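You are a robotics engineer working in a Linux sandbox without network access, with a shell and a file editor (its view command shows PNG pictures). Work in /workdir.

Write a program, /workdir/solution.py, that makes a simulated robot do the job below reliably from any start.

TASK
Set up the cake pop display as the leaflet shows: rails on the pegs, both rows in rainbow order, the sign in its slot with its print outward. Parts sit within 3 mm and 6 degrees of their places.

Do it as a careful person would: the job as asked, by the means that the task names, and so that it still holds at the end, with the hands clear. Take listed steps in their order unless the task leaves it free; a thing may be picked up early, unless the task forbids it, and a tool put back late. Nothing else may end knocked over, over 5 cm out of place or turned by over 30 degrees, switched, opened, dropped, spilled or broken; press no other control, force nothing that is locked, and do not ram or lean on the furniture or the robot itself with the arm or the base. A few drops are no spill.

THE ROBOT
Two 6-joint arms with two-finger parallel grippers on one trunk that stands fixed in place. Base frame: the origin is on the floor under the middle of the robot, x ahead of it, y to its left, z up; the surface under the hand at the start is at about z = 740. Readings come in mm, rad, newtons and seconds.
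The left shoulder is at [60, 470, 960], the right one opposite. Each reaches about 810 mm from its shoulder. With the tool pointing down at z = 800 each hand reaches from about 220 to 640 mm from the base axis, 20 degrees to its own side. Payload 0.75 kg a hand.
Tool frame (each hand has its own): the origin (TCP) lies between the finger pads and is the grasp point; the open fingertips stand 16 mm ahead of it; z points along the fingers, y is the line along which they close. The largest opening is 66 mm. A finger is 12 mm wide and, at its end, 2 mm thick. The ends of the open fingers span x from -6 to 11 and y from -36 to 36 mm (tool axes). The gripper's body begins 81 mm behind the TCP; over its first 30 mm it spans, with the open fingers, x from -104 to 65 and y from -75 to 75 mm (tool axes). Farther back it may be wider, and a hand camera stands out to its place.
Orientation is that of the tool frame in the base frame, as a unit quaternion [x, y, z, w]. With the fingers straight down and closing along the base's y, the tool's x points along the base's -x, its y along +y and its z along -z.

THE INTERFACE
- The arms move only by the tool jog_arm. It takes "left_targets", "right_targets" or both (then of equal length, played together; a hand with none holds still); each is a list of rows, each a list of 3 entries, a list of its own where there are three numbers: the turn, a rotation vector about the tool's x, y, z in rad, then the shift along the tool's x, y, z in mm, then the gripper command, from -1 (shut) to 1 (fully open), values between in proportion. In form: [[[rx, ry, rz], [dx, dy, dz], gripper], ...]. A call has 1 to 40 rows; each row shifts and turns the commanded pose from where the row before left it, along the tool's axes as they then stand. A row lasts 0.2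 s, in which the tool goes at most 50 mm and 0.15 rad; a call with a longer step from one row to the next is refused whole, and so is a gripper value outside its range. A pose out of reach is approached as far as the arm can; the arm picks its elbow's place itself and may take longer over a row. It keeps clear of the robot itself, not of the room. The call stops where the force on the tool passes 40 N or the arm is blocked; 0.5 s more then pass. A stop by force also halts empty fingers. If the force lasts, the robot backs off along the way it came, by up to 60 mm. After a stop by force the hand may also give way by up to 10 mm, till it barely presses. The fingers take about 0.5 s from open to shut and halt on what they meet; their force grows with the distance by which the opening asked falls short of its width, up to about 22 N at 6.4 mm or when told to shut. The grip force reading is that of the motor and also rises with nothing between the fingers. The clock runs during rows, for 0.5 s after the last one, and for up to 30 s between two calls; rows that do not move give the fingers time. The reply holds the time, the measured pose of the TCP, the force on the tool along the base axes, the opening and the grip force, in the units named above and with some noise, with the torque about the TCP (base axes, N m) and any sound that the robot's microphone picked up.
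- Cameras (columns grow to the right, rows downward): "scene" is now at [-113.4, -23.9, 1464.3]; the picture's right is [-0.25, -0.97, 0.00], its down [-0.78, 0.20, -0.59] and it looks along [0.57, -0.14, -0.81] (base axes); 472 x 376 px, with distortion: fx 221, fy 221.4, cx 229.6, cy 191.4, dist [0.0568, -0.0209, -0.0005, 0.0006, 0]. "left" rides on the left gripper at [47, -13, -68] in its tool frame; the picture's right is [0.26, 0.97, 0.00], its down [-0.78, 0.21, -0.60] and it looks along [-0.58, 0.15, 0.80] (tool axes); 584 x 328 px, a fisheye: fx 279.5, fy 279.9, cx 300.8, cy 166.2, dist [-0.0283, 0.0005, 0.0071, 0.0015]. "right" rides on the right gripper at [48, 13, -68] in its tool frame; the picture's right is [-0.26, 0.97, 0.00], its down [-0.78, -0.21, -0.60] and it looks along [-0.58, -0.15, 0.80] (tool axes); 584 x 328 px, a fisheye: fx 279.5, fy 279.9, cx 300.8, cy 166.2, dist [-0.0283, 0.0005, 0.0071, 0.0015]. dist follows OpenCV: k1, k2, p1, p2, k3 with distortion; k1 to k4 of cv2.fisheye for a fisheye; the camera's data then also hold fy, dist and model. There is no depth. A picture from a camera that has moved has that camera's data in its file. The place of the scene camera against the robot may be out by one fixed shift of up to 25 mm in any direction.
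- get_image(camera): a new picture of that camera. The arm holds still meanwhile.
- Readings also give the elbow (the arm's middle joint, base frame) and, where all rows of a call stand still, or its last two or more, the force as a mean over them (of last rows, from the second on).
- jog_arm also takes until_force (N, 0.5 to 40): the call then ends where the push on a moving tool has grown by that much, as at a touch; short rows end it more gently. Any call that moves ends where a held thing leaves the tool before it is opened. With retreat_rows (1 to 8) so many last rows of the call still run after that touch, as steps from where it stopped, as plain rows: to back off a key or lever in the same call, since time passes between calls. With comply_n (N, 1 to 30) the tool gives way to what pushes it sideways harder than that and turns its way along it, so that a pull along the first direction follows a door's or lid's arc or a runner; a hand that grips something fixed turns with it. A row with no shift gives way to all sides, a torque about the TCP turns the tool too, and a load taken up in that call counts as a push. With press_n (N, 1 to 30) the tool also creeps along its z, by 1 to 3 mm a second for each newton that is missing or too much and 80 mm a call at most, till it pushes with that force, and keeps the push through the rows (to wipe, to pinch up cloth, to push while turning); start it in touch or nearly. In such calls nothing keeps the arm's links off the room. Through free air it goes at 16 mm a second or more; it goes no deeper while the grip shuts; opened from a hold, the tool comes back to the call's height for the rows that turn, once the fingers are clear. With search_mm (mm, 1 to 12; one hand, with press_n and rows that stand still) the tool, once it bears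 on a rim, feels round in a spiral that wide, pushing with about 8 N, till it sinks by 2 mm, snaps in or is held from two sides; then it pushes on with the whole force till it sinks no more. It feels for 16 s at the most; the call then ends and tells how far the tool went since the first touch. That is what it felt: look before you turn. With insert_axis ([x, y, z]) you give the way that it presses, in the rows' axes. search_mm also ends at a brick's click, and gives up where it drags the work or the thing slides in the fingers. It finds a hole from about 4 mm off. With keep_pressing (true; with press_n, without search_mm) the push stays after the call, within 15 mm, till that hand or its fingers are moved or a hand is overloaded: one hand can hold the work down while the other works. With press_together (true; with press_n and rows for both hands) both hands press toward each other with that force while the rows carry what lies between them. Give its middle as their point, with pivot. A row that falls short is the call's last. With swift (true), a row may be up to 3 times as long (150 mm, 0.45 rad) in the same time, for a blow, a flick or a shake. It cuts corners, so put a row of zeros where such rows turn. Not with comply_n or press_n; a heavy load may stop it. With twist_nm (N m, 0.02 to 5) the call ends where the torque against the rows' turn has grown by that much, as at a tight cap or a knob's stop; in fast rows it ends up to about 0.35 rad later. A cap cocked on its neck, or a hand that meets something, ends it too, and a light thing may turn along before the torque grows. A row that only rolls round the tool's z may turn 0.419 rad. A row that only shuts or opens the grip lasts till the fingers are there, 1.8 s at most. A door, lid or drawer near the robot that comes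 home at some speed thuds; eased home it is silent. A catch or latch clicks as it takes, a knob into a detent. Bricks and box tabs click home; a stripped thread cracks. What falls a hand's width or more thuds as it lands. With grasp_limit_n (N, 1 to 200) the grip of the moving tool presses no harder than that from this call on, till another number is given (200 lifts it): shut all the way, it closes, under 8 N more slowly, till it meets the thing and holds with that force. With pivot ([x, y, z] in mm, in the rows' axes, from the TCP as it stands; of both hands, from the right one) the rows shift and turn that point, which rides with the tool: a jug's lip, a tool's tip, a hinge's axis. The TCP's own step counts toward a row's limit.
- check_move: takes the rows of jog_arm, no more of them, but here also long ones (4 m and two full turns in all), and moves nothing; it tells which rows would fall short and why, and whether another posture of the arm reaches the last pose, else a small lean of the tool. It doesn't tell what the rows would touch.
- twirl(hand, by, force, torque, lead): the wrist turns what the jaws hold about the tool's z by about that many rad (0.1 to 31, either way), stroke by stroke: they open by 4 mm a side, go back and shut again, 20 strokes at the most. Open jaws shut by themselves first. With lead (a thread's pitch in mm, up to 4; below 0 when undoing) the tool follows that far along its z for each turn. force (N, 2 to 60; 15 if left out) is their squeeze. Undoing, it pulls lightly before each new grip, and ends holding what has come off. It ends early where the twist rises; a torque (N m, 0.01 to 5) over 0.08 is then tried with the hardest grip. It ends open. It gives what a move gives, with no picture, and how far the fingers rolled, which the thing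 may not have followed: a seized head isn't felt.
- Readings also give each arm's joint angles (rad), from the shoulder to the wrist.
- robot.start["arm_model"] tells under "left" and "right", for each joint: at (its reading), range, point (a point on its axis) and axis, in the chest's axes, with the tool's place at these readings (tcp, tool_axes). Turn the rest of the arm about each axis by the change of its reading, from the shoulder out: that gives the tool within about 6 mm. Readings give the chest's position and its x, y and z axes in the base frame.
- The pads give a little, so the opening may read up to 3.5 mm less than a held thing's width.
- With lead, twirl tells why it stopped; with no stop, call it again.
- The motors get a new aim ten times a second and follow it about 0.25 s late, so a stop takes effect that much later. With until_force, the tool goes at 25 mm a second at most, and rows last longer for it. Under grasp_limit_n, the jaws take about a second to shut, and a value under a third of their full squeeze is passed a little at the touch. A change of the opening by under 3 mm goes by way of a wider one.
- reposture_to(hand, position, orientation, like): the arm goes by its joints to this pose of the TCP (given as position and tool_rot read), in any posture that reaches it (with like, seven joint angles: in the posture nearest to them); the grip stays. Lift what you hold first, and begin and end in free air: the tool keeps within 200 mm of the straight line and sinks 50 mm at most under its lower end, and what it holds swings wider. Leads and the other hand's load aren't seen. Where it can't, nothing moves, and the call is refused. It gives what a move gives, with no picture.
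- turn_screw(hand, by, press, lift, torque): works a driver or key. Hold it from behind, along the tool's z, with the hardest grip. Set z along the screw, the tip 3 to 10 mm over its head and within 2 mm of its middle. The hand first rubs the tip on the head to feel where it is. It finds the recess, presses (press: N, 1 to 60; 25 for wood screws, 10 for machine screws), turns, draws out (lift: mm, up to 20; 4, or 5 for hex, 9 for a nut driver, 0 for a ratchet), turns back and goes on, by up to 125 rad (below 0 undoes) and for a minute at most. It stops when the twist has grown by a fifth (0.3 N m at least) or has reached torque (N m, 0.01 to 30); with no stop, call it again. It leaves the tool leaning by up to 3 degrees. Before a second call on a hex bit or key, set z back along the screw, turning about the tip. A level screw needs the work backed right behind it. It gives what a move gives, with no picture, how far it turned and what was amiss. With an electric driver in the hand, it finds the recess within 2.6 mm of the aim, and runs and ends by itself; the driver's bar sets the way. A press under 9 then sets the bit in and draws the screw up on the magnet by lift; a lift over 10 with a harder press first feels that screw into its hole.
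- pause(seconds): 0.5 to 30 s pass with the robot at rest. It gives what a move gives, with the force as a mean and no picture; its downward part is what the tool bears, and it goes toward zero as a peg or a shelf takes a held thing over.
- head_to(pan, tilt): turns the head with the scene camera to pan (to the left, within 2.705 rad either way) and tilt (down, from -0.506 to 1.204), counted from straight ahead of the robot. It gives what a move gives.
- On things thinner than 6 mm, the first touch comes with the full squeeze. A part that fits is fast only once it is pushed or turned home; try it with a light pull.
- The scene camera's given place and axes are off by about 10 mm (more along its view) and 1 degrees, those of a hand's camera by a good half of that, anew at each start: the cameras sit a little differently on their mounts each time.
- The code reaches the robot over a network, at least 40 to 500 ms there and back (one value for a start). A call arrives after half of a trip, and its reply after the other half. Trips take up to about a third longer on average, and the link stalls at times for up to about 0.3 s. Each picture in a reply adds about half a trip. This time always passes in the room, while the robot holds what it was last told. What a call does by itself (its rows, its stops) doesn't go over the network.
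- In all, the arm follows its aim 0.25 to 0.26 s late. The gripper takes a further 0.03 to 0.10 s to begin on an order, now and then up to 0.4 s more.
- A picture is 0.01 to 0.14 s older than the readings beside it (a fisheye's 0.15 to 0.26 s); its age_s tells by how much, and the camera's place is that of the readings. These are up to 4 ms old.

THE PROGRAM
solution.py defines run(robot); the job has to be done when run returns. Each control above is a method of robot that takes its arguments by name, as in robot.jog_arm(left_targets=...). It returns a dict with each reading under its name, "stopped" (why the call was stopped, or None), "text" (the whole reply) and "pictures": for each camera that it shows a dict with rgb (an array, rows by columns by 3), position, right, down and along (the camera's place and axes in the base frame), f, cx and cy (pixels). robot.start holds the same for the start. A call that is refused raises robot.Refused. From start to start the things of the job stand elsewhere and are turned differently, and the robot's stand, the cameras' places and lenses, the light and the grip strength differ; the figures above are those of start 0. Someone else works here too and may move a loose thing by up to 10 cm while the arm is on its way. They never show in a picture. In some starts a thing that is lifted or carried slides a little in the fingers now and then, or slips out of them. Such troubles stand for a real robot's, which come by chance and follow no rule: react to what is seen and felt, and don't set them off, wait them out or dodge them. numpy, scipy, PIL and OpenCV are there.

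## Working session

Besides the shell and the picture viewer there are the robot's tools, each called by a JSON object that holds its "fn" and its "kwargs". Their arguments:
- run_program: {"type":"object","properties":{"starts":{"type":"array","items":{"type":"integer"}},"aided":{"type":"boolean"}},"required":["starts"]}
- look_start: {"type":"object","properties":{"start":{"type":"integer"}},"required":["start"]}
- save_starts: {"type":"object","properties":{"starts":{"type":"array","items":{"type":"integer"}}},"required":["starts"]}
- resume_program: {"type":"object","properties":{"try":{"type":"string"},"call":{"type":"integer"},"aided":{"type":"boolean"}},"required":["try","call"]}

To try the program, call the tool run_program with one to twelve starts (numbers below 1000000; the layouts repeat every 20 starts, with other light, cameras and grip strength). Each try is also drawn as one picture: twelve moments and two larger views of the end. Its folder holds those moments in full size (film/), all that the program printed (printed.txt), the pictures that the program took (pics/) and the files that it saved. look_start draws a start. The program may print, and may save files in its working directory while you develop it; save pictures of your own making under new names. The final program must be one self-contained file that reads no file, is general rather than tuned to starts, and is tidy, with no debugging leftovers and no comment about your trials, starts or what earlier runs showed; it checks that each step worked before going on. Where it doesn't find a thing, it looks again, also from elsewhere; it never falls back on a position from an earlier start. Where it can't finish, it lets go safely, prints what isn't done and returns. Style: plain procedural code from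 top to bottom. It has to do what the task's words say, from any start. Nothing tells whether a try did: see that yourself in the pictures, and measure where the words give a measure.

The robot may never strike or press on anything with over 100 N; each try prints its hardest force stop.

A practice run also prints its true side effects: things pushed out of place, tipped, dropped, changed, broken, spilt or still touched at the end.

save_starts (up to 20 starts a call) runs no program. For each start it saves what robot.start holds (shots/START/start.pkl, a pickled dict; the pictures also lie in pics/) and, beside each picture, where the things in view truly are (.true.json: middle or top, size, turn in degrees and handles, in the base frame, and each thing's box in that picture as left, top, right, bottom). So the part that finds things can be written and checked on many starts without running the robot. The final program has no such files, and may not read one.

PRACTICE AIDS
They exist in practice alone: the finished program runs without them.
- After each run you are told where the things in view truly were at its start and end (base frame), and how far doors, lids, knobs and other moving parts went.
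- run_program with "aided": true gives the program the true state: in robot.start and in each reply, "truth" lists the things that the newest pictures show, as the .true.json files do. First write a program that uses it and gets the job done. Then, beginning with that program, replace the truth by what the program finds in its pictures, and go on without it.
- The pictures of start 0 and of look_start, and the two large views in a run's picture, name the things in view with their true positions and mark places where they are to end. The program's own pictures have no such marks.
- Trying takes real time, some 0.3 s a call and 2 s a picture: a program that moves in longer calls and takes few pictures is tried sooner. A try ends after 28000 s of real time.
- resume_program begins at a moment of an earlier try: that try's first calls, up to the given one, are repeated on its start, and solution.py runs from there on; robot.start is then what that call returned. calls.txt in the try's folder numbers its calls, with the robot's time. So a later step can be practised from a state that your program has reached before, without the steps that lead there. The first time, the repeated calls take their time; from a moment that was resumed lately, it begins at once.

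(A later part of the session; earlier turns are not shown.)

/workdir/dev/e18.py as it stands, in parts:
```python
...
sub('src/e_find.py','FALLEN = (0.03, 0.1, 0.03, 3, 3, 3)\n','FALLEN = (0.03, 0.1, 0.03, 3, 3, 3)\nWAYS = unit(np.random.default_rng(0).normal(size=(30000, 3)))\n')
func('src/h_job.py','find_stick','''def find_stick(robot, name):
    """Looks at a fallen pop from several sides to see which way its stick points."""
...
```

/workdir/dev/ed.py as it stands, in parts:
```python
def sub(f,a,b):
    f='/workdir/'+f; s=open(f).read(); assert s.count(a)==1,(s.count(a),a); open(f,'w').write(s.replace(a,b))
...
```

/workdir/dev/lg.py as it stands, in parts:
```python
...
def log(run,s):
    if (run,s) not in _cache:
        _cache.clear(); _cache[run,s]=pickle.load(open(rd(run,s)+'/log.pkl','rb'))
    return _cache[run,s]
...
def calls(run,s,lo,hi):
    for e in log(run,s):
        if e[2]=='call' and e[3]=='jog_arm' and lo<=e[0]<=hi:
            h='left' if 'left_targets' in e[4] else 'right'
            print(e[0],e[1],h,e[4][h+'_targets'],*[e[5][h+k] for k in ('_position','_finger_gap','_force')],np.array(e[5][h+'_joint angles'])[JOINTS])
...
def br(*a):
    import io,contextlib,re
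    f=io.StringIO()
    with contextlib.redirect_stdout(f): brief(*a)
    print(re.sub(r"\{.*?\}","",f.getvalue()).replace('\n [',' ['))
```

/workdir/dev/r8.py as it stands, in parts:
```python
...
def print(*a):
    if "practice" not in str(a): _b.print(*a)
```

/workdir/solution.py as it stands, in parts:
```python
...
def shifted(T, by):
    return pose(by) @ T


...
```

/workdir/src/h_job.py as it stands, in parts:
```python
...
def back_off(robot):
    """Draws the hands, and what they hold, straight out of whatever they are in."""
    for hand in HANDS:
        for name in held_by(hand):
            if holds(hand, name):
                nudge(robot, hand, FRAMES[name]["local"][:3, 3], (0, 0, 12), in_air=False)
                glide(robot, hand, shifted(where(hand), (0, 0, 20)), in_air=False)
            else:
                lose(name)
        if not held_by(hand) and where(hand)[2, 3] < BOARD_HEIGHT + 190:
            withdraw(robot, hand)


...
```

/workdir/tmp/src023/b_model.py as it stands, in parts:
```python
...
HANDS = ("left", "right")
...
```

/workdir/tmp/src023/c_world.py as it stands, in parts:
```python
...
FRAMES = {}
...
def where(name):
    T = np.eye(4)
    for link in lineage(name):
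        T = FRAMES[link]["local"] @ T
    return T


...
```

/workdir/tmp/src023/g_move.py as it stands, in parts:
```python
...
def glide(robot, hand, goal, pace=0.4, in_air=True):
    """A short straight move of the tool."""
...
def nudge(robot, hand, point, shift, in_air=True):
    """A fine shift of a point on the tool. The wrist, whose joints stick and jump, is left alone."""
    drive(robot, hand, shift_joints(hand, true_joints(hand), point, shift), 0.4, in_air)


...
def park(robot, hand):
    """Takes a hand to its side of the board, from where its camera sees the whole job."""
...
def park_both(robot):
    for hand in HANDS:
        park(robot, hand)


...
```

```bash
cd /workdir; cat src/a_head.py src/f_plan.py src/g_move.py
```

```text
"""Sets up the cake pop display: rails, back row, front row, sign.

The program keeps a 3-D model of the parts, of the cameras' mounts and of the
arms' errors. Every picture corrects that model along the edges it predicts.
Lengths are in mm; poses are 4 x 4 matrices.
"""
import itertools

import cv2
import numpy as np
from scipy.optimize import linear_sum_assignment
from scipy.spatial.transform import Rotation


def unit(v):
    v = np.asarray(v, float)
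    return v / (np.linalg.norm(v, axis=-1, keepdims=True) + 1e-12)


def pose(shift=(0, 0, 0), turn=(0, 0, 0)):
    T = np.eye(4)
    T[:3, :3] = cv2.Rodrigues(np.array(turn, float))[0]
    T[:3, 3] = shift
    return T


def inv(T):
    return np.linalg.inv(T)


def turn_of(T):
    return Rotation.from_matrix(T[:3, :3]).as_rotvec()


def carry(T, points):
    return np.asarray(points, float) @ T[:3, :3].T + T[:3, 3]


def shifted(T, by):
    return pose(by) @ T


def from_axes(axes, position):
    u, _, vt = np.linalg.svd(np.column_stack(axes))
    T = pose(position)
    T[:3, :3] = u @ vt
    return T


def camera_pose(pic):
    return from_axes([pic["right"], pic["down"], pic["along"]], pic["position"])


def project(pic, P):
    """Pixels of points given in the camera's frame."""
    k = pic["dist"]
    if pic["model"] == "fisheye":
        r = np.hypot(P[..., 0], P[..., 1]) + 1e-9
        a = np.arctan2(r, P[..., 2])
        s = np.minimum(a * a, 2.0)
        gain = a * (1 + s * (k[0] + s * (k[1] + s * (k[2] + s * k[3])))) / r
        x, y = P[..., 0] * gain, P[..., 1] * gain
    else:
        depth = np.maximum(P[..., 2], 1.0)
        a, b = P[..., 0] / depth, P[..., 1] / depth
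        s = np.minimum(a * a + b * b, 3.0)
        gain = 1 + s * (k[0] + s * (k[1] + s * k[4]))
        x = a * gain + 2 * k[2] * a * b + k[3] * (s + 2 * a * a)
        y = b * gain + k[2] * (s + 2 * b * b) + 2 * k[3] * a * b
    return np.stack([pic["f"] * x + pic["cx"], pic["fy"] * y + pic["cy"]], -1)


# ---------------------------------------------------------------- planning

LOWEST = np.array([-2.5, -1.0, 0.3, -2.3, 0.2, -2.8])
HIGHEST = np.array([2.5, 1.39, 2.6, 2.3, 2.15, 2.8])
DOWN = spin(1, np.pi)
TIPPED = pose((0, 0, 1), (0, -0.93, 0)) @ pose((13.2, 0, 0))
DECK_EDGE = (65, 0, -30)
STAND_OFF = 42
EASY_GRIP = 3.3
PAD = (3, 0, 10)

# For each kind of part: the openings to take it and to let it go, the least gap round the hand, its width,
# the squeeze, the height from which its place is checked, how deep it sits, how far it goes in at first,
# its pose in its seat when it is let go, the points that must fit and its equivalent turns.
# The sign is let go early and leaning back, which keeps the gripper's body off the front row.
HANDLING = {
    "rail": {"take": (54, 44, 37, 33), "leave": 42, "gap": -8, "width": 27, "force": 200,
             "over": 55, "depth": 16, "bite": 7.5, "release": pose((0, 0, 1)),
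             "keys": [(0, PEG_Y, 0), (0, -PEG_Y, 0)], "turns": np.radians([0, 180])},
    "pop": {"take": (52, 42), "leave": 40, "gap": 0.5, "width": 28, "force": 8,
            "over": 80, "depth": 19.5, "bite": 7.5, "release": pose((0, 0, 1.5)),
            "keys": [(0, 0, 0)], "turns": np.radians(np.arange(0, 360, 10))},
    "sign": {"take": (34, 18), "leave": 12, "gap": -12, "width": 6, "force": 200,
             "over": 35, "depth": 12.5, "bite": 4, "release": pose((0, 0, 8.5), (0, -0.11, 0)),
             "keys": [(0, 55, 0), (0, -55, 0)], "turns": np.zeros(1)},
}


def other_hand(hand):
    return HANDS[hand == HANDS[0]]


def held_by(hand):
    return [name for name in THINGS if FRAMES[name]["parent"] == hand]


def grips_for(name):
    """Poses of the tool in a part's frame from which it can hold the part and see it."""
    if kind_of(name) == "pop":
        sides, leans = [12, -12, 22, -22, 31, -31, 39, -39, 46, -46], [-8]
        if has_fallen(name):
            sides, leans = [0, 10, -10], [58, 66, 74, 82, 90, 98]
        return np.array([pose((0, 0, BALL_HEIGHT)) @ DOWN @ spin(0, side) @ spin(1, lean) @ pose((-3, 0, -8.5))
                         for side in np.radians(sides) for lean in np.radians(leans)])
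    if kind_of(name) == "rail":
        heights = (19, 24) if has_rolled(name) else (11, 19)
        return np.array([pose((0, 0, z)) @ spin(2, np.pi / 2) @ DOWN @ spin(1, -lean) @ pose((-3, 0, -12))
                         for z in heights for lean in np.radians(np.arange(5, 46, 5))])
    return np.array([pose((0, 0, 37.5)) @ spin(2, turn) @ DOWN @ spin(1, -lean) @ pose((-3, 0, -12))
                     for turn in (np.pi / 2, -np.pi / 2) for lean in np.radians([0, 4, 8, 13, 18])])


def hand_spheres(hand, opening):
    """Spheres (x, y, z, radius) in the tool's frame that stand for the gripper."""
    slices = [(14, 1, 2.5, (0, 6)), (6, 3, 3.5, (-2, 3, 7)), (-3, 5.5, 4.5, (-4, 2, 8)), (-13, 8, 6, (-6, 1, 8)),
              (-25, 11, 8, (-9, 0, 9)), (-40, 15, 11, (-14, 2, 17)), (-60, 16, 13, (-16, 2, 20))]
    spheres = [(x, side * (opening / 2 + y), z, r) for z, y, r, xs in slices for x in xs for side in (1, -1)]
    spheres += [(x, y, -89, 16) for x in (-14, 14) for y in range(-63, 64, 18)]
    spheres += [(x, y, -103, 24) for x in (-50, -82) for y in (-13, 13)]
    spheres += [(55, -13 if hand == "left" else 13, -79, 14), (40, 0, -108, 20), (0, 0, -145, 45), (0, 0, -200, 50)]
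    return np.array(spheres, float)


def load_spheres(name):
    """The same for a part in the hand."""
    if kind_of(name) == "pop":
        spheres = [(0, 0, z, 4) for z in range(2, 75, 9)] + [(0, 0, BALL_HEIGHT, BALL_RADIUS)]
    elif kind_of(name) == "rail":
        spheres = [(0, y, 12.5, 16) for y in range(-144, 145, 16)]
    else:
        spheres = [(0, y, z, 7) for y in range(-50, 51, 10) for z in (5, 37)]
    spheres = np.array(spheres, float)
    return np.c_[carry(FRAMES[name]["local"], spheres[:, :3]), spheres[:, 3]]


def clearances(hand, tools, spheres, ignored):
    """For each tool pose, the gap between the spheres and each solid of the room."""
    points = np.einsum("nij,mj->nmi", tools[:, :3, :3], spheres[:, :3]) + tools[:, None, :3, 3]
    P = carry(inv(where("board")), points)
    off_board = np.clip((abs(P[..., :2]) - half_size("board")).max(2), 0, 8)
    gaps = [LEAFLET_X + 0.27 * P[..., 2] - P[..., 0], P[..., 2] + off_board]  # the leaflet, the board or the table
    gaps.append((points - ARMS[hand]["shoulder"] - DECK_EDGE)[..., ::2].max(2))
    for name in THINGS[1:] + [other_hand(hand), other_hand(hand) + " arm"]:
        if name in ignored:
            continue
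        P, shape = carry(inv(where(name)), points), FRAMES[name]["shape"]
        for corners, _ in shape.get("boxes", ()):
            beyond = np.maximum(corners.min(0) - P, P - corners.max(0))
            gaps.append(np.linalg.norm(np.maximum(beyond, 0), axis=2) + np.minimum(beyond.max(2), 0))
        for a, b, r, _ in shape.get("rods", ()):
            axis = np.subtract(b, a)
            along = np.clip((P - a) @ axis / (axis @ axis + 1e-9), 0, 1)
            gaps.append(np.linalg.norm(P - a - along[..., None] * axis, axis=2) - r)
    return (np.array(gaps) - spheres[:, 3]).min(2).T


def strain(hand, q):
    """A cost for nearing the joints' limits; infinite beyond them."""
    q = q - ARMS[hand]["errors"][0]
    margin = np.minimum(q - LOWEST, HIGHEST - q) / (0.3, 0.15, 0.45, 0.5, 0.25, 0.5)
    cost = 3 * np.square(np.maximum(1 - margin, 0)).sum(-1) + 0.03 * np.square(q[..., 5])
    return np.where(margin.min(-1) < 0, np.inf, cost)


def crowding(gap):
    return 3 * np.square(np.maximum(1 - gap / 14, 0))


def blocked_view(hand, name, tools, point):
    """For each tool pose, a cost for other pops standing between the hand's camera and a point."""
    eyes = (tools @ FRAMES[hand + " lens"]["local"])[:, None, :3, 3]
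    balls = [ball_of(other) for other in THINGS if kind_of(other) == "pop" and other != name]
    return crowding(np.linalg.norm(np.cross(balls - point, unit(eyes - point)), axis=2).min(1) - BALL_RADIUS) / 2


def grip_costs(hand, name, at, grips, opening):
    """The cost of holding a part at a pose, by grip and by equivalent turn."""
    handling = HANDLING[kind_of(name)]
    tools = at @ spin(2, handling["turns"]) @ grips[:, None]
    ways = np.array([tools, tools @ pose((0, 0, -STAND_OFF)), shifted(tools, (0, 0, handling["depth"] + 15))])
    costs = strain(hand, joints_for(hand, ways)).max(0)
    able = np.isfinite(costs)
    if not able.any():
        return costs
    tools, spheres = tools[able], hand_spheres(hand, opening)
    ignored = [name, other_hand(hand), other_hand(hand) + " arm"]
    gaps = np.minimum(*(clearances(hand, tools @ pose((0, 0, z)), spheres, ignored) for z in (0, -18)))
    costs[able] += np.where(gaps.min(1) < handling["gap"], np.inf, crowding(gaps).sum(1))
    fingertips = spheres[spheres[:, 2] > 10]
    costs[able] += 2 * np.maximum(2 - clearances(hand, tools, fingertips, ignored).min(1), 0)
    if kind_of(name) == "pop":
        costs[able] += blocked_view(hand, name, shifted(tools, (0, 0, 14)), carry(at, (0, 0, 18)))
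    return costs


def plan_grip(name, goal, worst):
    """The hand, its pose on the part and its opening that suit both the part's place and its goal, or None."""
    handling, grips = HANDLING[kind_of(name)], grips_for(name)
    awkward = 2 * grips[:, 2, 2] + 0.2 * grips[:, 2] @ np.r_[PAD, 1] + 12 * abs(grips[:, 1, 2]) * (name == "sign")
    best = (worst + awkward.min(), None)
    for hand in HANDS:
        leaving = grip_costs(hand, name, goal @ handling["release"], grips, handling["leave"]).min(1) + awkward
        for opening in handling["take"]:
            costs = grip_costs(hand, name, where(name), grips, opening) + leaving[:, None]
            costs += 32 / (opening - handling["width"])
            grip, turn = np.unravel_index(costs.argmin(), costs.shape)
            if costs.min() < best[0]:
                best = (costs.min(), (hand, spin(2, handling["turns"][turn]) @ grips[grip], opening))
                STATE["plan"] = (hand, grip, turn, opening, round(costs.min() - awkward.min(), 1))  #DEV
    return best[1]


def shift_joints(hand, q, point, shift):
    """Joint angles that shift a point of the tool (in its frame) while the wrist stays as it is."""
    q, goal = q.copy(), carry(links(hand, q)[5], point) + shift
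    for _ in range(4):
        at = carry(links(hand, q)[5], point)
        q[:3] += np.linalg.solve(joint_effects(hand, q, at)[1][:3].T, goal - at)
        q[2] = max(q[2], LOWEST[2] - 0.1)
    return q


def let_down(hand, q, point, height):
    """Joint angles that take a point of the tool to a height by the shoulder alone."""
    q = q.copy()
    for _ in range(2):
        at = carry(links(hand, q)[5], point)
        q[1] += (height - at[2]) / joint_effects(hand, q, at)[1][1, 2]
    return q


def plan_travel(hand, goal):
    """A clear way to some joint angles: up, across and down, no higher than it has to be."""
    start, held = true_joints(hand), held_by(hand)
    spheres = np.vstack([hand_spheres(hand, max(ARMS[hand]["opening"], ARMS[hand]["gap"]))]
                        + [load_spheres(name) for name in held])
    point = FRAMES[held[0]]["local"][:3, 3] if held else np.zeros(3)
    rises = (0, 35, 70, 110, 150, 200, 260)
    ups, downs = ([shift_joints(hand, q, point, (0, 0, rise)) for rise in rises] for q in (start, goal))
    best = (-np.inf, None)
    for i, j in sorted(itertools.product(range(len(rises)), repeat=2), key=lambda ij: sum(ij) + 0.1 * max(ij)):
        path = np.array(ups[:i + 1] + downs[j::-1])
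        fine = np.vstack([np.linspace(a, b, int(abs(b - a).max() / 0.06) + 3) for a, b in zip(path, path[1:])])
        tools = links(hand, fine)[5]
        gaps = clearances(hand, tools, spheres, held)
        needed = [gaps[end] - 3 + 0.15 * np.linalg.norm(tools[:, :3, 3] - tools[end, :3, 3], axis=1, keepdims=True)
                  for end in (0, -1)]
        spare = (gaps - np.minimum(np.minimum(*needed), 20)).min()
        if spare > best[0] + 1 or spare >= 0:
            best = (spare, path[1:])
            STATE["travel"] = (rises[i], rises[j], round(spare))  #DEV
        if spare >= 0:
            break
    if best[0] < -14:
        raise RuntimeError(f"no clear way for the {hand} hand")
    return best[1]


def plan_set_down(name):
    """The tool's pose that lays a held part on a clear spot of the board; a rolled rail is tipped to its next face."""
    hand, turns = FRAMES[name]["parent"], HANDLING[kind_of(name)]["turns"]
    spots = np.array([pose(spot + (0, 0, 1), (0, 0, turn)) @ tilt for spot in grid(120, 160, 20) for turn in turns
                      for tilt in [np.eye(4)] + [TIPPED] * has_rolled(name)])
    tools = where("board") @ spots @ inv(FRAMES[name]["local"])
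    costs = strain(hand, joints_for(hand, tools)) + 20 * spots[:, 2, 2]
    tools, costs = tools[np.argsort(costs)[:900]], np.sort(costs)[:900]
    of_hand, of_part = (clearances(hand, tools, spheres, [name])
                        for spheres in (hand_spheres(hand, 38), load_spheres(name)))
    gaps = np.minimum(of_hand, of_part)[:, 2:]
    return tools[(costs + crowding(gaps / 3).sum(1) + 100 * (np.minimum(of_hand.min(1), gaps.min(1)) < 1)).argmin()]


def lookouts(hand, target, bearings, slopes):
    """Joint angles at which a free hand's camera faces a point, the nearest first."""
    side = 1 if hand == "left" else -1
    tools = []
    for distance, bearing, slope in itertools.product((230, 260, 300, 350), bearings, slopes):
        facing = pose(target) @ spin(2, -side * bearing) @ spin(1, slope)
        tools.append(facing @ pose((-distance, 0, 0)) @ spin(1, np.pi / 2 + 0.3) @ pose((-47, 0, 68)))
    tools = np.array(tools)
    q = joints_for(hand, tools)
    return q[np.isfinite(strain(hand, q)) & (clearances(hand, tools, hand_spheres(hand, 66), []).min(1) > 30)]


def shows_ball(hand, q, name):
    """Whether nothing stands between a hand's camera, at these joint angles, and a pop's ball."""
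    eye = (links(hand, q)[5] @ FRAMES[hand + " lens"]["local"])[:3, 3]
    rays = unit(ball_of(name) + grid(7, 7, 7) - eye)
    return (cast(solids(THINGS, pose(eye)), rays)[2] == THINGS.index(name)).mean() > 0.7


# ---------------------------------------------------------------- moving

SAG = np.array([0, 0.014, 0, 0, 0.001, 0])
STILL = np.array([0.0007, 0.0015, 0.002, 0.002, 0.002, 0.002])


def send(robot, hand, aims, **options):
    """Sends joint aims, one a row."""
    arm = ARMS[hand]
    for first in range(0, len(aims), 40):
        part = np.vstack([arm["aim"], aims[first:first + 40]])
        tools = links(hand, part)[5]
        rows = [[turn_of(step).tolist(), step[:3, 3].tolist(), arm["opening"] / 33 - 1]
                for step in inv(tools[:-1]) @ tools[1:]]
        reply = robot.jog_arm(**{hand + "_targets": rows}, **options)
        arm["aim"] = part[-1]
        take_readings(reply)
        if reply["stopped"]:
            arm["aim"] = arm["q"] + lead_for(hand, arm["q"], np.zeros(6))
            raise RuntimeError(f"the {hand} arm stopped: {reply['stopped']}")


def paced(hand, aims, pace):
    """Cuts a line of joint aims into rows that start and end gently."""
    tools = links(hand, aims)[5]
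    steps = inv(tools[:-1]) @ tools[1:]
    sizes = np.maximum(np.linalg.norm(steps[:, :3, 3], axis=1) / 47,
                       Rotation.from_matrix(steps[:, :3, :3]).magnitude() / 0.14)
    along = np.r_[0, np.cumsum(sizes + 1e-9)]
    for count in itertools.count(1):
        k = np.arange(count)
        rows = np.minimum(np.minimum(0.45 * (k + 1), 0.08 * 2.2 ** np.minimum(k[::-1], 5)), pace)
        if rows.sum() >= along[-1]:
            break
    marks = np.cumsum(rows) * along[-1] / rows.sum()
    return np.column_stack([np.interp(marks, along, column) for column in aims.T])


def lead_for(hand, q, way):
    """How far the aim has to lead joints that go this way. The shoulder's load grows with the reach."""
    lead = way * ARMS[hand]["friction"] - SAG
    lead[1] += (0.01 * way[1] - 0.026) * (reach_to(hand, links(hand, q)[5]) / 600 - 1)
    return lead


def drive(robot, hand, path, pace=1.0, in_air=True):
    """Follows true joint angles. What is missed in free air corrects the next aims."""
    arm = ARMS[hand]
    path = np.vstack([arm["q"], path - arm["errors"].sum(0)])
    aims = [arm["aim"]]
    for a, b in zip(path, path[1:]):
        way = np.sign(b - a) * (abs(b - a) > STILL)
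        aims += list(np.linspace(a + lead_for(hand, a, way), b + lead_for(hand, b, way), 16))
    send(robot, hand, paced(hand, np.array(aims), pace))
    note("drive", hand, path[0], path[-1], arm["q"], arm["aim"], way, in_air, SAG, arm["friction"])  #DEV
    if in_air:
        miss = np.clip(arm["q"] - path[-1], -0.03, 0.03)
        arm["aim"] = arm["aim"] + arm["q"] - path[-1] - 0.65 * miss
        arm["friction"] = np.clip(arm["friction"] - 0.06 * way * miss, 0.6 * FRICTION, 2 * FRICTION)


def glide(robot, hand, goal, pace=0.4, in_air=True):
    """A short straight move of the tool."""
    start = where(hand)
    step = inv(start) @ goal
    path = joints_for(hand, np.array([start @ pose(part * step[:3, 3], part * turn_of(step)) for part in (0.5, 1)]))
    if path[:, 2].min() - ARMS[hand]["errors"][0, 2] < 0.15:
        raise RuntimeError(f"out of the {hand} hand's reach")
    drive(robot, hand, path, pace, in_air)


def nudge(robot, hand, point, shift, in_air=True):
    """A fine shift of a point on the tool. The wrist, whose joints stick and jump, is left alone."""
    drive(robot, hand, shift_joints(hand, true_joints(hand), point, shift), 0.4, in_air)


def travel(robot, hand, goal):
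    if abs(goal - true_joints(hand)).max() > 0.06:
        drive(robot, hand, plan_travel(hand, goal), 0.55 if held_by(hand) else 1.0)


def set_opening(robot, hand, opening, **options):
    ARMS[hand]["opening"] = opening
    send(robot, hand, np.array([ARMS[hand]["aim"]] * 2), **options)


def park(robot, hand):
    """Takes a hand to its side of the board, from where its camera sees the whole job."""
    side = 1 if hand == "left" else -1
    if not held_by(hand):
        ARMS[hand]["opening"] = 66
    goal = np.array([-0.85 * side, -0.35, 1.9, 0, 1.25, 0]) + ARMS[hand]["errors"].sum(0)
    if THINGS:
        travel(robot, hand, goal)
    else:
        drive(robot, hand, goal)


def park_both(robot):
    for hand in HANDS:
        park(robot, hand)


def take_lookout(robot, hand, goal, opening):
    """Points a free hand's camera at a place, if there is room for that."""
    choices = lookouts(hand, carry(goal, (0, 0, 10)), (0.2, 0.4, 0.6), (0.75, 0.62))
    if len(choices) and not held_by(hand):
        ARMS[hand]["opening"] = opening
        travel(robot, hand, choices[0])
```

```bash
cd /workdir/dev; cat > q9.py <<'E'
exec(open('lg.py').read())
for s in (3,12):
    tr=[(e[0],e[3]) for e in log(25,s) if e[2]=='trouble' and ('clear' in e[3] or 'reach' in e[3] or 'lined' in e[3])]
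    print(s,tr)
E
python q9.py
```

```text
3 [(338, 'no clear way for the left hand'), (340, 'no clear way for the left hand'), (553, 'pop green 2 could not be lined up'), (554, "out of the left hand's reach"), (555, "out of the left hand's reach"), (556, "out of the left hand's reach"), (557, "out of the left hand's reach"), (558, "out of the left hand's reach")]
12 [(281, 'no clear way for the left hand'), (283, 'no clear way for the left hand'), (285, 'no clear way for the left hand'), (287, 'no clear way for the left hand'), (390, 'no clear way for the left hand'), (392, 'no clear way for the left hand')]
```

```bash
cd /workdir/dev; cat > q9.py <<'E'
exec(open('lg.py').read())
np.set_printoptions(precision=2,suppress=True,linewidth=200)
br(25,3,510,580)
calls(25,3,548,562)
br(25,12,260,300)
calls(25,12,272,292)
E
python q9.py
```

```text
3  [#510 ease [0.  0.1 9.7] [ 2.  4. -0.] [18. 43. -0.]] [#511 tilt 0.35] [#511 trouble practice tilt pop green 2] [#515 survey [] ] [#517 views ] [#517 lost []] 100/84 100/87 L(1.9,-1.9,13.8|20) L(0.2,-0.4,5.5|15) 100/89 [#523 seek -13] 100/85 L(9.1,23.1,10.5|240) L(-0.7,0.1,5.1|3) L(3.2,-7.1,2.5|29) L(3.8,-8.8,12.0|37) L(0.6,-0.1,-8.2|3) L(2.2,-4.5,1.4|21) L(5.6,-9.5,3.0|32) L(-1.9,1.3,17.8|4) L(4.5,-9.2,14.1|37) L(5.0,-10.7,2.4|42) L(2.9,-7.8,2.2|33) L(6.0,-10.1,2.0|43) L(6.5,-11.4,2.3|46) L(4.8,-8.0,4.2|36) L(6.0,-10.6,1.9|43) L(5.5,-8.9,5.4|40) L(7.6,-10.7,1.9|49) L(8.0,-12.6,1.7|51) L(4.1,-8.7,1.1|38) L(6.4,-11.6,2.0|50) L(7.5,-11.7,1.9|49) L(5.1,-9.4,11.6|41) L(6.2,-12.6,1.7|50) L(5.8,-10.2,6.5|45) L(7.9,-12.1,2.4|51) L(6.5,-10.5,11.6|45) L(6.6,-11.1,5.3|48) L(7.6,-11.5,0.5|49) [#553 trouble pop green 2 could not be lined up] [#554 trouble out of the left hand's reach] [#555 trouble out of the left hand's reach] [#556 trouble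 out of the left hand's reach] [#557 trouble out of the left hand's reach] [#558 trouble out of the left hand's reach] [#562 survey [] ] [#564 views ] [#564 lost []] 100/86 100/91 L(9.9,-2.3,15.2|113) L(-0.3,-0.9,1.6|7) L(0.2,-0.1,2.9|6) 100/81 L(0.9,-1.5,2.4|19) L(0.6,-1.1,4.3|17) L(-0.1,-1.2,4.7|17) L(0.1,-0.4,5.6|16) 100/86 L(-0.2,-0.2,5.7|15) 100/81 #577bite(0.8,-0.6,5.4) 100/87 #579down(1.2,-0.7,-3.8)

548 682.6 left 3 [472.9, -75.1, 906.8] 27.7 [2.5, -3.2, -1.5] [ 1.05  1.1   0.39 -0.49  1.21 -0.51]
549 683.5 left 2 [471.2, -73.1, 902.6] 27.7 [9.0, -16.0, -1.2] [ 1.05  1.09  0.42 -0.49  1.2  -0.5 ]
550 684.7 left 3 [472.5, -75.0, 911.9] 27.7 [-6.5, 11.8, -1.1] [ 1.05  1.09  0.4  -0.49  1.2  -0.5 ]
551 685.7 left 2 [472.2, -74.3, 905.5] 27.7 [-0.9, 1.3, 1.1] [ 1.05  1.1   0.4  -0.49  1.2  -0.51]
552 686.9 left 3 [471.3, -73.4, 900.7] 27.7 [9.6, -15.7, -1.3] [ 1.05  1.1   0.42 -0.49  1.2  -0.5 ]
553 688.1 left 3 [473.1, -74.9, 909.4] 27.7 [-6.3, 11.7, 0.1] [ 1.05  1.1   0.39 -0.49  1.2  -0.51]
554 689.3 left 3 [473.1, -74.6, 916.8] 27.7 [3.1, -4.7, -3.0] [ 1.05  1.08  0.4  -0.48  1.21 -0.51]
555 690.4 left 3 [472.5, -73.6, 924.2] 27.7 [0.0, 0.7, -3.7] [ 1.05  1.06  0.41 -0.48  1.2  -0.51]
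556 691.7 left 3 [471.3, -72.2, 932.0] 27.7 [8.6, -16.0, 0.0] [ 1.05  1.03  0.45 -0.48  1.19 -0.51]
557 692.9 left 3 [470.1, -70.5, 940.8] 27.7 [9.8, -18.6, 0.3] [ 1.05  1.    0.47 -0.48  1.19 -0.51]
558 694.1 left 3 [469.2, -68.2, 949.9] 27.7 [9.1, -18.0, 0.3] [ 1.05  0.98  0.5  -0.48  1.19 -0.51]
559 695.3 left 3 [467.7, -66.9, 959.0] 27.7 [10.0, -17.9, 1.4] [ 1.05  0.95  0.53 -0.48  1.18 -0.5 ]
560 696.6 left 4 [468.1, -66.1, 981.2] 27.7 [-7.0, 12.6, -1.9] [ 1.05  0.98  0.41 -0.47  1.26 -0.55]
561 701.5 left 21 [231.7, 274.2, 1063.6] 27.7 [3.6, -2.5, 2.8] [ 0.85 -0.56  2.11  0.    1.24  0.01]
12  [#263 survey [] ] [#265 views ] [#265 lost []] 100/91 100/91 L(1.2,-1.1,12.6|16) L(1.0,0.1,5.4|17) L(-0.2,-0.4,4.3|15) 100/89 [#272 seek -13] 100/90 [#274 seek 26] 100/85 [#279 stick [492.  -2. 909.] [-0.04 -0.78 -0.63] 0.98] [#279 trouble the end of the stick of pop orange 2 is not where expected] [#281 trouble no clear way for the left hand] [#283 trouble no clear way for the left hand] [#285 trouble no clear way for the left hand] [#287 trouble no clear way for the left hand] [#292 survey [] ] [#294 views ] [#294 lost []] 100/89 100/94 L(-1.4,-2.2,12.9|19) L(-0.7,0.1,6.7|19) L(-0.2,-1.3,6.2|20)

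273 340.8 left 3 [469.8, -5.3, 912.3] 28.4 [7.3, -9.2, -3.0] [ 0.88  0.62  1.27 -0.09  0.6  -0.09]
275 342.7 left 4 [493.9, -2.0, 915.4] 28.4 [-6.8, 7.7, 0.4] [ 0.84  0.66  1.21 -0.09  0.61 -0.1 ]
277 345.8 right 10 [354.4, -32.0, 1026.3] 65.5 [-3.3, -8.2, -1.1] [ 1.14  0.37  1.27 -0.48  1.22  1.01]
280 348.2 left 3 [494.1, -1.7, 927.4] 28.4 [7.7, -8.6, -2.8] [ 0.84  0.64  1.22 -0.09  0.61 -0.1 ]
281 349.4 left 3 [494.5, -1.0, 945.9] 28.4 [1.2, -0.1, -4.9] [ 0.84  0.62  1.18 -0.08  0.67 -0.1 ]
282 351.6 left 3 [493.7, -0.4, 956.9] 28.4 [8.2, -9.6, -0.5] [ 0.84  0.6   1.18 -0.08  0.67 -0.11]
283 352.8 left 3 [492.3, -0.3, 975.8] 28.4 [-0.2, -1.6, -4.1] [ 0.84  0.59  1.13 -0.07  0.73 -0.13]
284 355.0 left 3 [491.5, 0.2, 986.5] 28.4 [7.8, -7.8, -2.3] [ 0.84  0.57  1.14 -0.06  0.73 -0.13]
285 356.2 left 3 [490.5, 1.0, 1005.1] 28.4 [1.4, -1.7, -4.4] [ 0.84  0.56  1.09 -0.05  0.8  -0.13]
286 358.2 left 3 [489.3, 2.2, 1015.5] 28.4 [1.7, -2.1, -3.4] [ 0.84  0.54  1.09 -0.05  0.81 -0.13]
287 359.6 left 4 [487.3, 1.9, 1034.0] 28.4 [-2.7, 3.9, -3.3] [ 0.84  0.54  1.03 -0.04  0.87 -0.15]
288 361.5 left 3 [486.8, 3.0, 1044.0] 28.4 [6.3, -6.4, -0.5] [ 0.84  0.52  1.03 -0.04  0.87 -0.15]
289 362.9 left 4 [485.2, 2.4, 1062.0] 28.4 [-7.5, 9.4, -4.1] [ 0.84  0.53  0.96 -0.03  0.94 -0.16]
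290 368.1 left 18 [231.6, 273.3, 1063.8] 28.4 [3.2, -3.8, 2.4] [ 0.85 -0.56  2.11  0.01  1.24  0.  ]
291 370.7 right 10 [233.5, -273.0, 1065.4] 65.5 [1.9, 2.7, 1.8] [ 0.85 -0.55  2.1   0.    1.24  0.  ]
```

```bash
cd /workdir/dev; cat > e30.py <<'E'
from ed import *
sub('src/g_move.py','''def park_both(robot):
    for hand in HANDS:
        park(robot, hand)
''','''def park_both(robot):
    """A free hand goes first, since it may be watching from where the other has to pass."""
    for hand in sorted(HANDS, key=held_by):
        park(robot, hand)
''')
sub('src/h_job.py','''                nudge(robot, hand, FRAMES[name]["local"][:3, 3], (0, 0, 12), in_air=False)
                glide(robot, hand, shifted(where(hand), (0, 0, 20)), in_air=False)
''','''                for rise in (12, 20):
                    nudge(robot, hand, FRAMES[name]["local"][:3, 3], (0, 0, rise), in_air=False)
''')
E
python e30.py; python build.py final; awk 'length>120' ../solution.py; grep -n 'note(\|snapshot\|DEV' ../solution.py; python unused.py; cp -r ../src ../tmp/src026; cat ../src/b_model.py ../src/c_world.py
```

```text
1865 lines
unused ['run']
undefined top b
undefined top i
undefined top side
undefined top s
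undefined top xs
undefined top top
undefined top x
undefined top _
undefined top z
undefined top y
undefined top word
undefined top low


# ---------------------------------------------------------------- the parts
# Each part's origin is the middle of its foot; x points away from the robot.

HANDS = ("left", "right")
CAMERAS = ("scene",) + HANDS
RAINBOW = {"red": (155, 63, 60), "orange": (188, 108, 64), "yellow": (200, 167, 60),
           "green": (67, 109, 63), "blue": (75, 96, 148), "purple": (107, 70, 121)}
TABLE, DARK = (205, 170, 125), (40, 25, 10)
PINK = ((205, 160, 165), (160, 115, 120))
WOOD = ((200, 163, 118), (135, 98, 70))
WHITE = ((228, 226, 222), (175, 170, 165))
GREY = ((95, 93, 90),) * 2
GROOVE = ((125, 100, 72),) * 2
PRINT = ((135, 90, 115),) * 2
ARCH = ((175, 105, 80),) * 2
BLACK = ((42, 40, 38),) * 2

BOARD_HEIGHT, LEAFLET_X = 748, 215
BALL_HEIGHT, BALL_RADIUS, STICK_RADIUS = 89.5, 14.3, 2.07
WOOD_TOP, HOLE_FLOOR, PEG_Y = 25, 5.5, 142
RAIL_SEATS = {"back": (46.4, 0, 75.3), "front": (-11.6, 0, 33.2)}
SIGN_SEAT = (-56.4, 0, 5)

CORNERS = np.array(list(itertools.product((0, 1), repeat=3)))
EDGES = [(i, i + b) for b in (1, 2, 4) for i in range(8) if not i & b]
FACES = np.array([[i for i in range(8) if bool(i & b) == side] for b in (4, 2, 1) for side in (False, True)])


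def box(xs, ys, zs, colours):
    """Eight corners, with the colours of the top and of the sides."""
    spans = np.array([sorted(xs), sorted(ys), sorted(zs)], float)
    return spans[np.arange(3), CORNERS], colours


def arch_slice(low, high):
    """The part of the sign's printed rainbow between two angles."""
    angles = np.array([low, high])[CORNERS[:, 2]]
    return np.c_[-3.05 + 0.15 * CORNERS[:, 0], 33.5 + 17.8 * (2 * CORNERS[:, 1] - 1) * np.cos(angles),
                 17.3 + 18.2 * np.sin(angles)], ARCH


SHAPES = {
    "board": {"boxes": [box((-160, 160), (-370, 370), (-8, 0), PINK)]},
    "stand": {
        "boxes": [box((-72, 72), (-155, 155), (0, 17.5), WHITE), box((-59.7, -53.1), (-55.7, 55.7), (14, 17.52), GREY)]
        + [box(xs, (s * 131, s * 153), (17.5, top), WHITE)
           for s in (1, -1) for xs, top in (((-34.8, 16.6), 33.2), ((16.6, 69.9), 75.3))],
        "rods": [((x, s * PEG_Y, z), (x, s * PEG_Y, z + 12.5), 3.7, (180, 140, 100))
                 for s in (1, -1) for x, _, z in RAIL_SEATS.values()]},
    "rail": {
        "boxes": [box((-13.9, 13.9), (-154.8, 154.8), (0, WOOD_TOP), WOOD)],
        "spots": [((0, 115 - 46 * i, WOOD_TOP - 1), 2.4) for i in range(6)]
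        + [((0, s * PEG_Y, WOOD_TOP - 1.2), 4.3) for s in (1, -1)]},
    "rolled rail": {"boxes": [box((-13.2, 13.2), (-154.8, 154.8), (0, 26.4), WOOD)]},
    "block": {
        "boxes": [box((-85, 85), (-54.5, 54.5), (0, WOOD_TOP), WOOD)],
        "spots": [((x, y, WOOD_TOP - 1), 2.4) for x in (-60, 0, 60) for y in (-30, 30)]},
    "rest": {"boxes": [box((-22, 22), (-66, 66), (0, 16), WOOD), box((-4.5, 4.5), (-57, 57), (14, 16.02), GROOVE)]},
    "sign": {
        "boxes": [box((-3, 3), (-55, 55), (0, 40), (WHITE[0], (215, 208, 203)))]
        + [box((-3.05, -2.9), word, (19.6, 32.8), PRINT) for word in ((9.7, -17.8), (-22, -50.5))]
        + [arch_slice(low, low + 0.44) for low in (0, 0.44, 0.88)]},
}


def pop_shape(colour):
    ball = (0, 0, BALL_HEIGHT)
    return {"rods": [(ball, ball, BALL_RADIUS, RAINBOW[colour]),
                     ((0, 0, STICK_RADIUS), (0, 0, BALL_HEIGHT - BALL_RADIUS), STICK_RADIUS, (170, 160, 152))]}


def kind_of(name):
    return name.split()[0]


def hole_seats(holder):
    """The poses of pops in a rail or a block, from left to right."""
    return [pose((x, y, HOLE_FLOOR)) for (x, y, _), _ in SHAPES[kind_of(holder)]["spots"][:6]]


FINGER_END = [(16, -1.9, 8.1, 0, 1.3), (-22, -14.8, 15.9, 3.35, 17.4)]
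FINGER_HULL = [(17, -2.7, 9, -0.8, 3.5), (-30, -19, 19, 3, 23), (-48, -28, 33, 3, 30), (-64, -28, 32, 4, 30)]
FINGER_ROOT = [(-20, -20, 21, 0, 21)] + FINGER_HULL[1:]


def fingers(gap, cuts):
    """Both fingers in the tool's frame, from cross-sections: z, two x, two y counted from the pad."""
    boxes = []
    for side in (1, -1):
        for front, back in zip(cuts, cuts[1:]):
            corners = [(cut[1 + i], side * (gap / 2 + cut[3 + j]), cut[0])
                       for i in (0, 1) for j in (0, 1) for cut in (back, front)]
            boxes.append((np.array(corners, float), BLACK))
    return {"boxes": boxes}


# ---------------------------------------------------------------- the model
# A tree of frames. Each has six error terms (turn, shift) in one covariance.

FRAMES = {}
THINGS = []
LOST = []
MISTAKEN = []
ARMS = {}
STATE = {}


def new_terms(sigmas):
    n = len(STATE["cov"])
    terms = slice(n, n + len(sigmas))
    STATE["cov"] = np.pad(STATE["cov"], (0, len(sigmas)))
    STATE["cov"][terms, terms] = np.diag(np.square(sigmas))
    return terms


def set_frame(name, parent, local, sigmas=(0,) * 6, shape=None):
    """Puts a frame at a pose in its parent and forgets what was known of its error."""
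    if name not in FRAMES:
        FRAMES[name] = {"terms": new_terms(np.zeros(6)), "shape": SHAPES.get(kind_of(name), {})}
    frame = FRAMES[name]
    frame.update(parent=parent, local=local, shape=shape or frame["shape"])
    STATE["cov"][frame["terms"], :] = 0
    STATE["cov"][:, frame["terms"]] = 0
    loosen(name, sigmas)


def loosen(name, sigmas):
    terms = FRAMES[name]["terms"]
    STATE["cov"][terms, terms] += np.diag(np.square(sigmas))


def lineage(name):
    while name:
        yield name
        name = FRAMES[name]["parent"]


def where(name):
    T = np.eye(4)
    for link in lineage(name):
        T = FRAMES[link]["local"] @ T
    return T


def correct(change):
    for frame in FRAMES.values():
        d = change[frame["terms"]]
        frame["local"] = frame["local"] @ pose(d[3:], d[:3])
    for hand, arm in ARMS.items():
        arm["errors"] = arm["errors"] + change[arm["terms"]].reshape(2, 6)
        FRAMES[hand]["local"] = links(hand, true_joints(hand))[5]


def remember():
    return (STATE["cov"].copy(), {name: dict(frame) for name, frame in FRAMES.items()},
            {hand: arm["errors"] for hand, arm in ARMS.items()})


def restore(memory):
    cov, frames, errors = memory
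    STATE["cov"] = np.pad(cov, (0, len(STATE["cov"]) - len(cov)))
    for name, frame in frames.items():
        FRAMES[name].update(frame)
    for hand in HANDS:
        ARMS[hand]["errors"] = errors[hand]


# ---------------------------------------------------------------- the arms
# A joint's true angle is its reading, a fixed offset and a part that wanders with the posture.

JOINTS = [0, 1, 3, 4, 5, 6]
AXES = (2, 1, 1, 2, 1, 2)
OFFSETS = np.array([0.025, 0.018, 0.025, 0.05, 0.04, 0.05])
WANDER = np.array([0.004, 0.005, 0.006, 0.008, 0.008, 0.008])
FRICTION = np.array([0.003, 0.017, 0.007, 0.005, 0.0035, 0.004])


def spin(axis, angles):
    T = np.tile(np.eye(4), np.shape(angles) + (1, 1))
    i, j = (axis + 1) % 3, (axis + 2) % 3
    T[..., i, i] = T[..., j, j] = np.cos(angles)
    T[..., j, i], T[..., i, j] = np.sin(angles), -np.sin(angles)
    return T


def links(hand, q):
    """The frames of the six joints; the last one is the tool's."""
    upper, fore, wrist = ARMS[hand]["lengths"]
    T, frames = pose(ARMS[hand]["shoulder"]), []
    for j, length in enumerate((0, 0, upper, fore, 0, wrist)):
        T = T @ pose((0, 0, length)) @ spin(AXES[j], q[..., j])
        frames.append(T)
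    return frames


def joints_for(hand, T):
    """The joint angles for tool poses. Out of reach, the elbow comes out straight."""
    upper, fore, wrist = ARMS[hand]["lengths"]
    x, y, z = np.moveaxis(T[..., :3, 3] - wrist * T[..., :3, 2] - ARMS[hand]["shoulder"], -1, 0)
    bend = np.arccos(np.clip((x * x + y * y + z * z - upper ** 2 - fore ** 2) / (2 * upper * fore), -1, 1))
    lift = np.arctan2(np.hypot(x, y), z) - np.arctan2(fore * np.sin(bend), upper + fore * np.cos(bend))
    waist = np.arctan2(y, x)
    M = spin(1, -lift - bend) @ spin(2, -waist) @ T
    return np.stack([waist, lift, bend, np.arctan2(M[..., 1, 2], M[..., 0, 2]),
                     np.arccos(np.clip(M[..., 2, 2], -1, 1)), np.arctan2(M[..., 2, 1], -M[..., 2, 0])], -1)


def true_joints(hand):
    return ARMS[hand]["q"] + ARMS[hand]["errors"].sum(0)


def reach_to(hand, T):
    return np.linalg.norm(T[:2, 3] - ARMS[hand]["shoulder"][:2])


def joint_effects(hand, q, point):
    """For each joint, the turn of the tool and the shift of a point on it."""
    frames = links(hand, q)
    axes = np.array([T[:3, k] for T, k in zip(frames, AXES)])
    return axes, np.cross(axes, [point - T[:3, 3] for T in frames])


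def error_jacobian(hand):
    tool = where(hand)
    turns, shifts = joint_effects(hand, true_joints(hand), tool[:3, 3])
    return np.tile(np.hstack([turns @ tool[:3, :3], shifts @ tool[:3, :3]]).T, 2)


def add_arm(hand, start):
    model = start["arm_model"][hand]
    points = np.array(model["point"], float) + start["chest position"]
    tool = from_axes(model["tool_axes"], np.add(model["tcp"], start["chest position"]))
    bones = np.diff([points[1], points[3], points[5], tool[:3, 3]], axis=0)
    arm = ARMS[hand] = {"shoulder": points[1], "lengths": np.linalg.norm(bones, axis=1)}
    q = joints_for(hand, tool)
    turns, shifts = joint_effects(hand, q, tool[:3, 3])
    signs = np.sign((turns * np.array(model["axis"])[JOINTS]).sum(1))
    terms = new_terms(np.r_[OFFSETS, WANDER])
    arm.update(q=q, aim=q, signs=signs, zero=q - signs * np.array(model["at"])[JOINTS], terms=terms,
               errors=np.zeros((2, 6)), friction=FRICTION, opening=66, gap=66)
    offsets = slice(terms.start, terms.start + 6)
    STATE["cov"][offsets, offsets] = inv(np.diag(OFFSETS ** -2) + shifts @ shifts.T / 5 ** 2)


def arm_shape(hand):
    """The arm's links and the gripper's body in the tool's frame, as far as they hide things."""
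    frames = links(hand, true_joints(hand))
    shoulder, elbow, wrist = carry(inv(frames[5]), [T[:3, 3] for T in frames[1:4]])
    return {"boxes": [box((-33, 33), (-82, 82), (-115, -62), BLACK), box((-106, 68), (-36, 36), (-128, -66), BLACK)],
            "rods": [(a, b, 45, BLACK[0]) for a, b in ((shoulder, elbow), (elbow, wrist), (wrist, (0, 0, -140)))]}


def take_readings(reply):
    for hand, arm in ARMS.items():
        q = arm["zero"] + arm["signs"] * np.array(reply[hand + "_joint angles"])[JOINTS]
        tcp = links(hand, q)[5][:3, 3]
        q += np.linalg.pinv(joint_effects(hand, q, tcp)[1].T) @ np.clip(reply[hand + "_position"] - tcp, -1, 1)
        kept = np.exp(-2 * np.linalg.norm(q - arm["q"]) - 0.02)
        wander = slice(arm["terms"].start + 6, arm["terms"].stop)
        STATE["cov"][wander, :] *= kept
        STATE["cov"][:, wander] *= kept
        STATE["cov"][wander, wander] += np.diag((1 - kept ** 2) * WANDER ** 2)
        arm.update(q=q, gap=reply[hand + "_finger_gap"], errors=arm["errors"] * [[1], [kept]])
        set_frame(hand, None, links(hand, true_joints(hand))[5], shape=fingers(arm["gap"], FINGER_HULL))
        set_frame(hand + " arm", hand, np.eye(4), shape=arm_shape(hand))
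```

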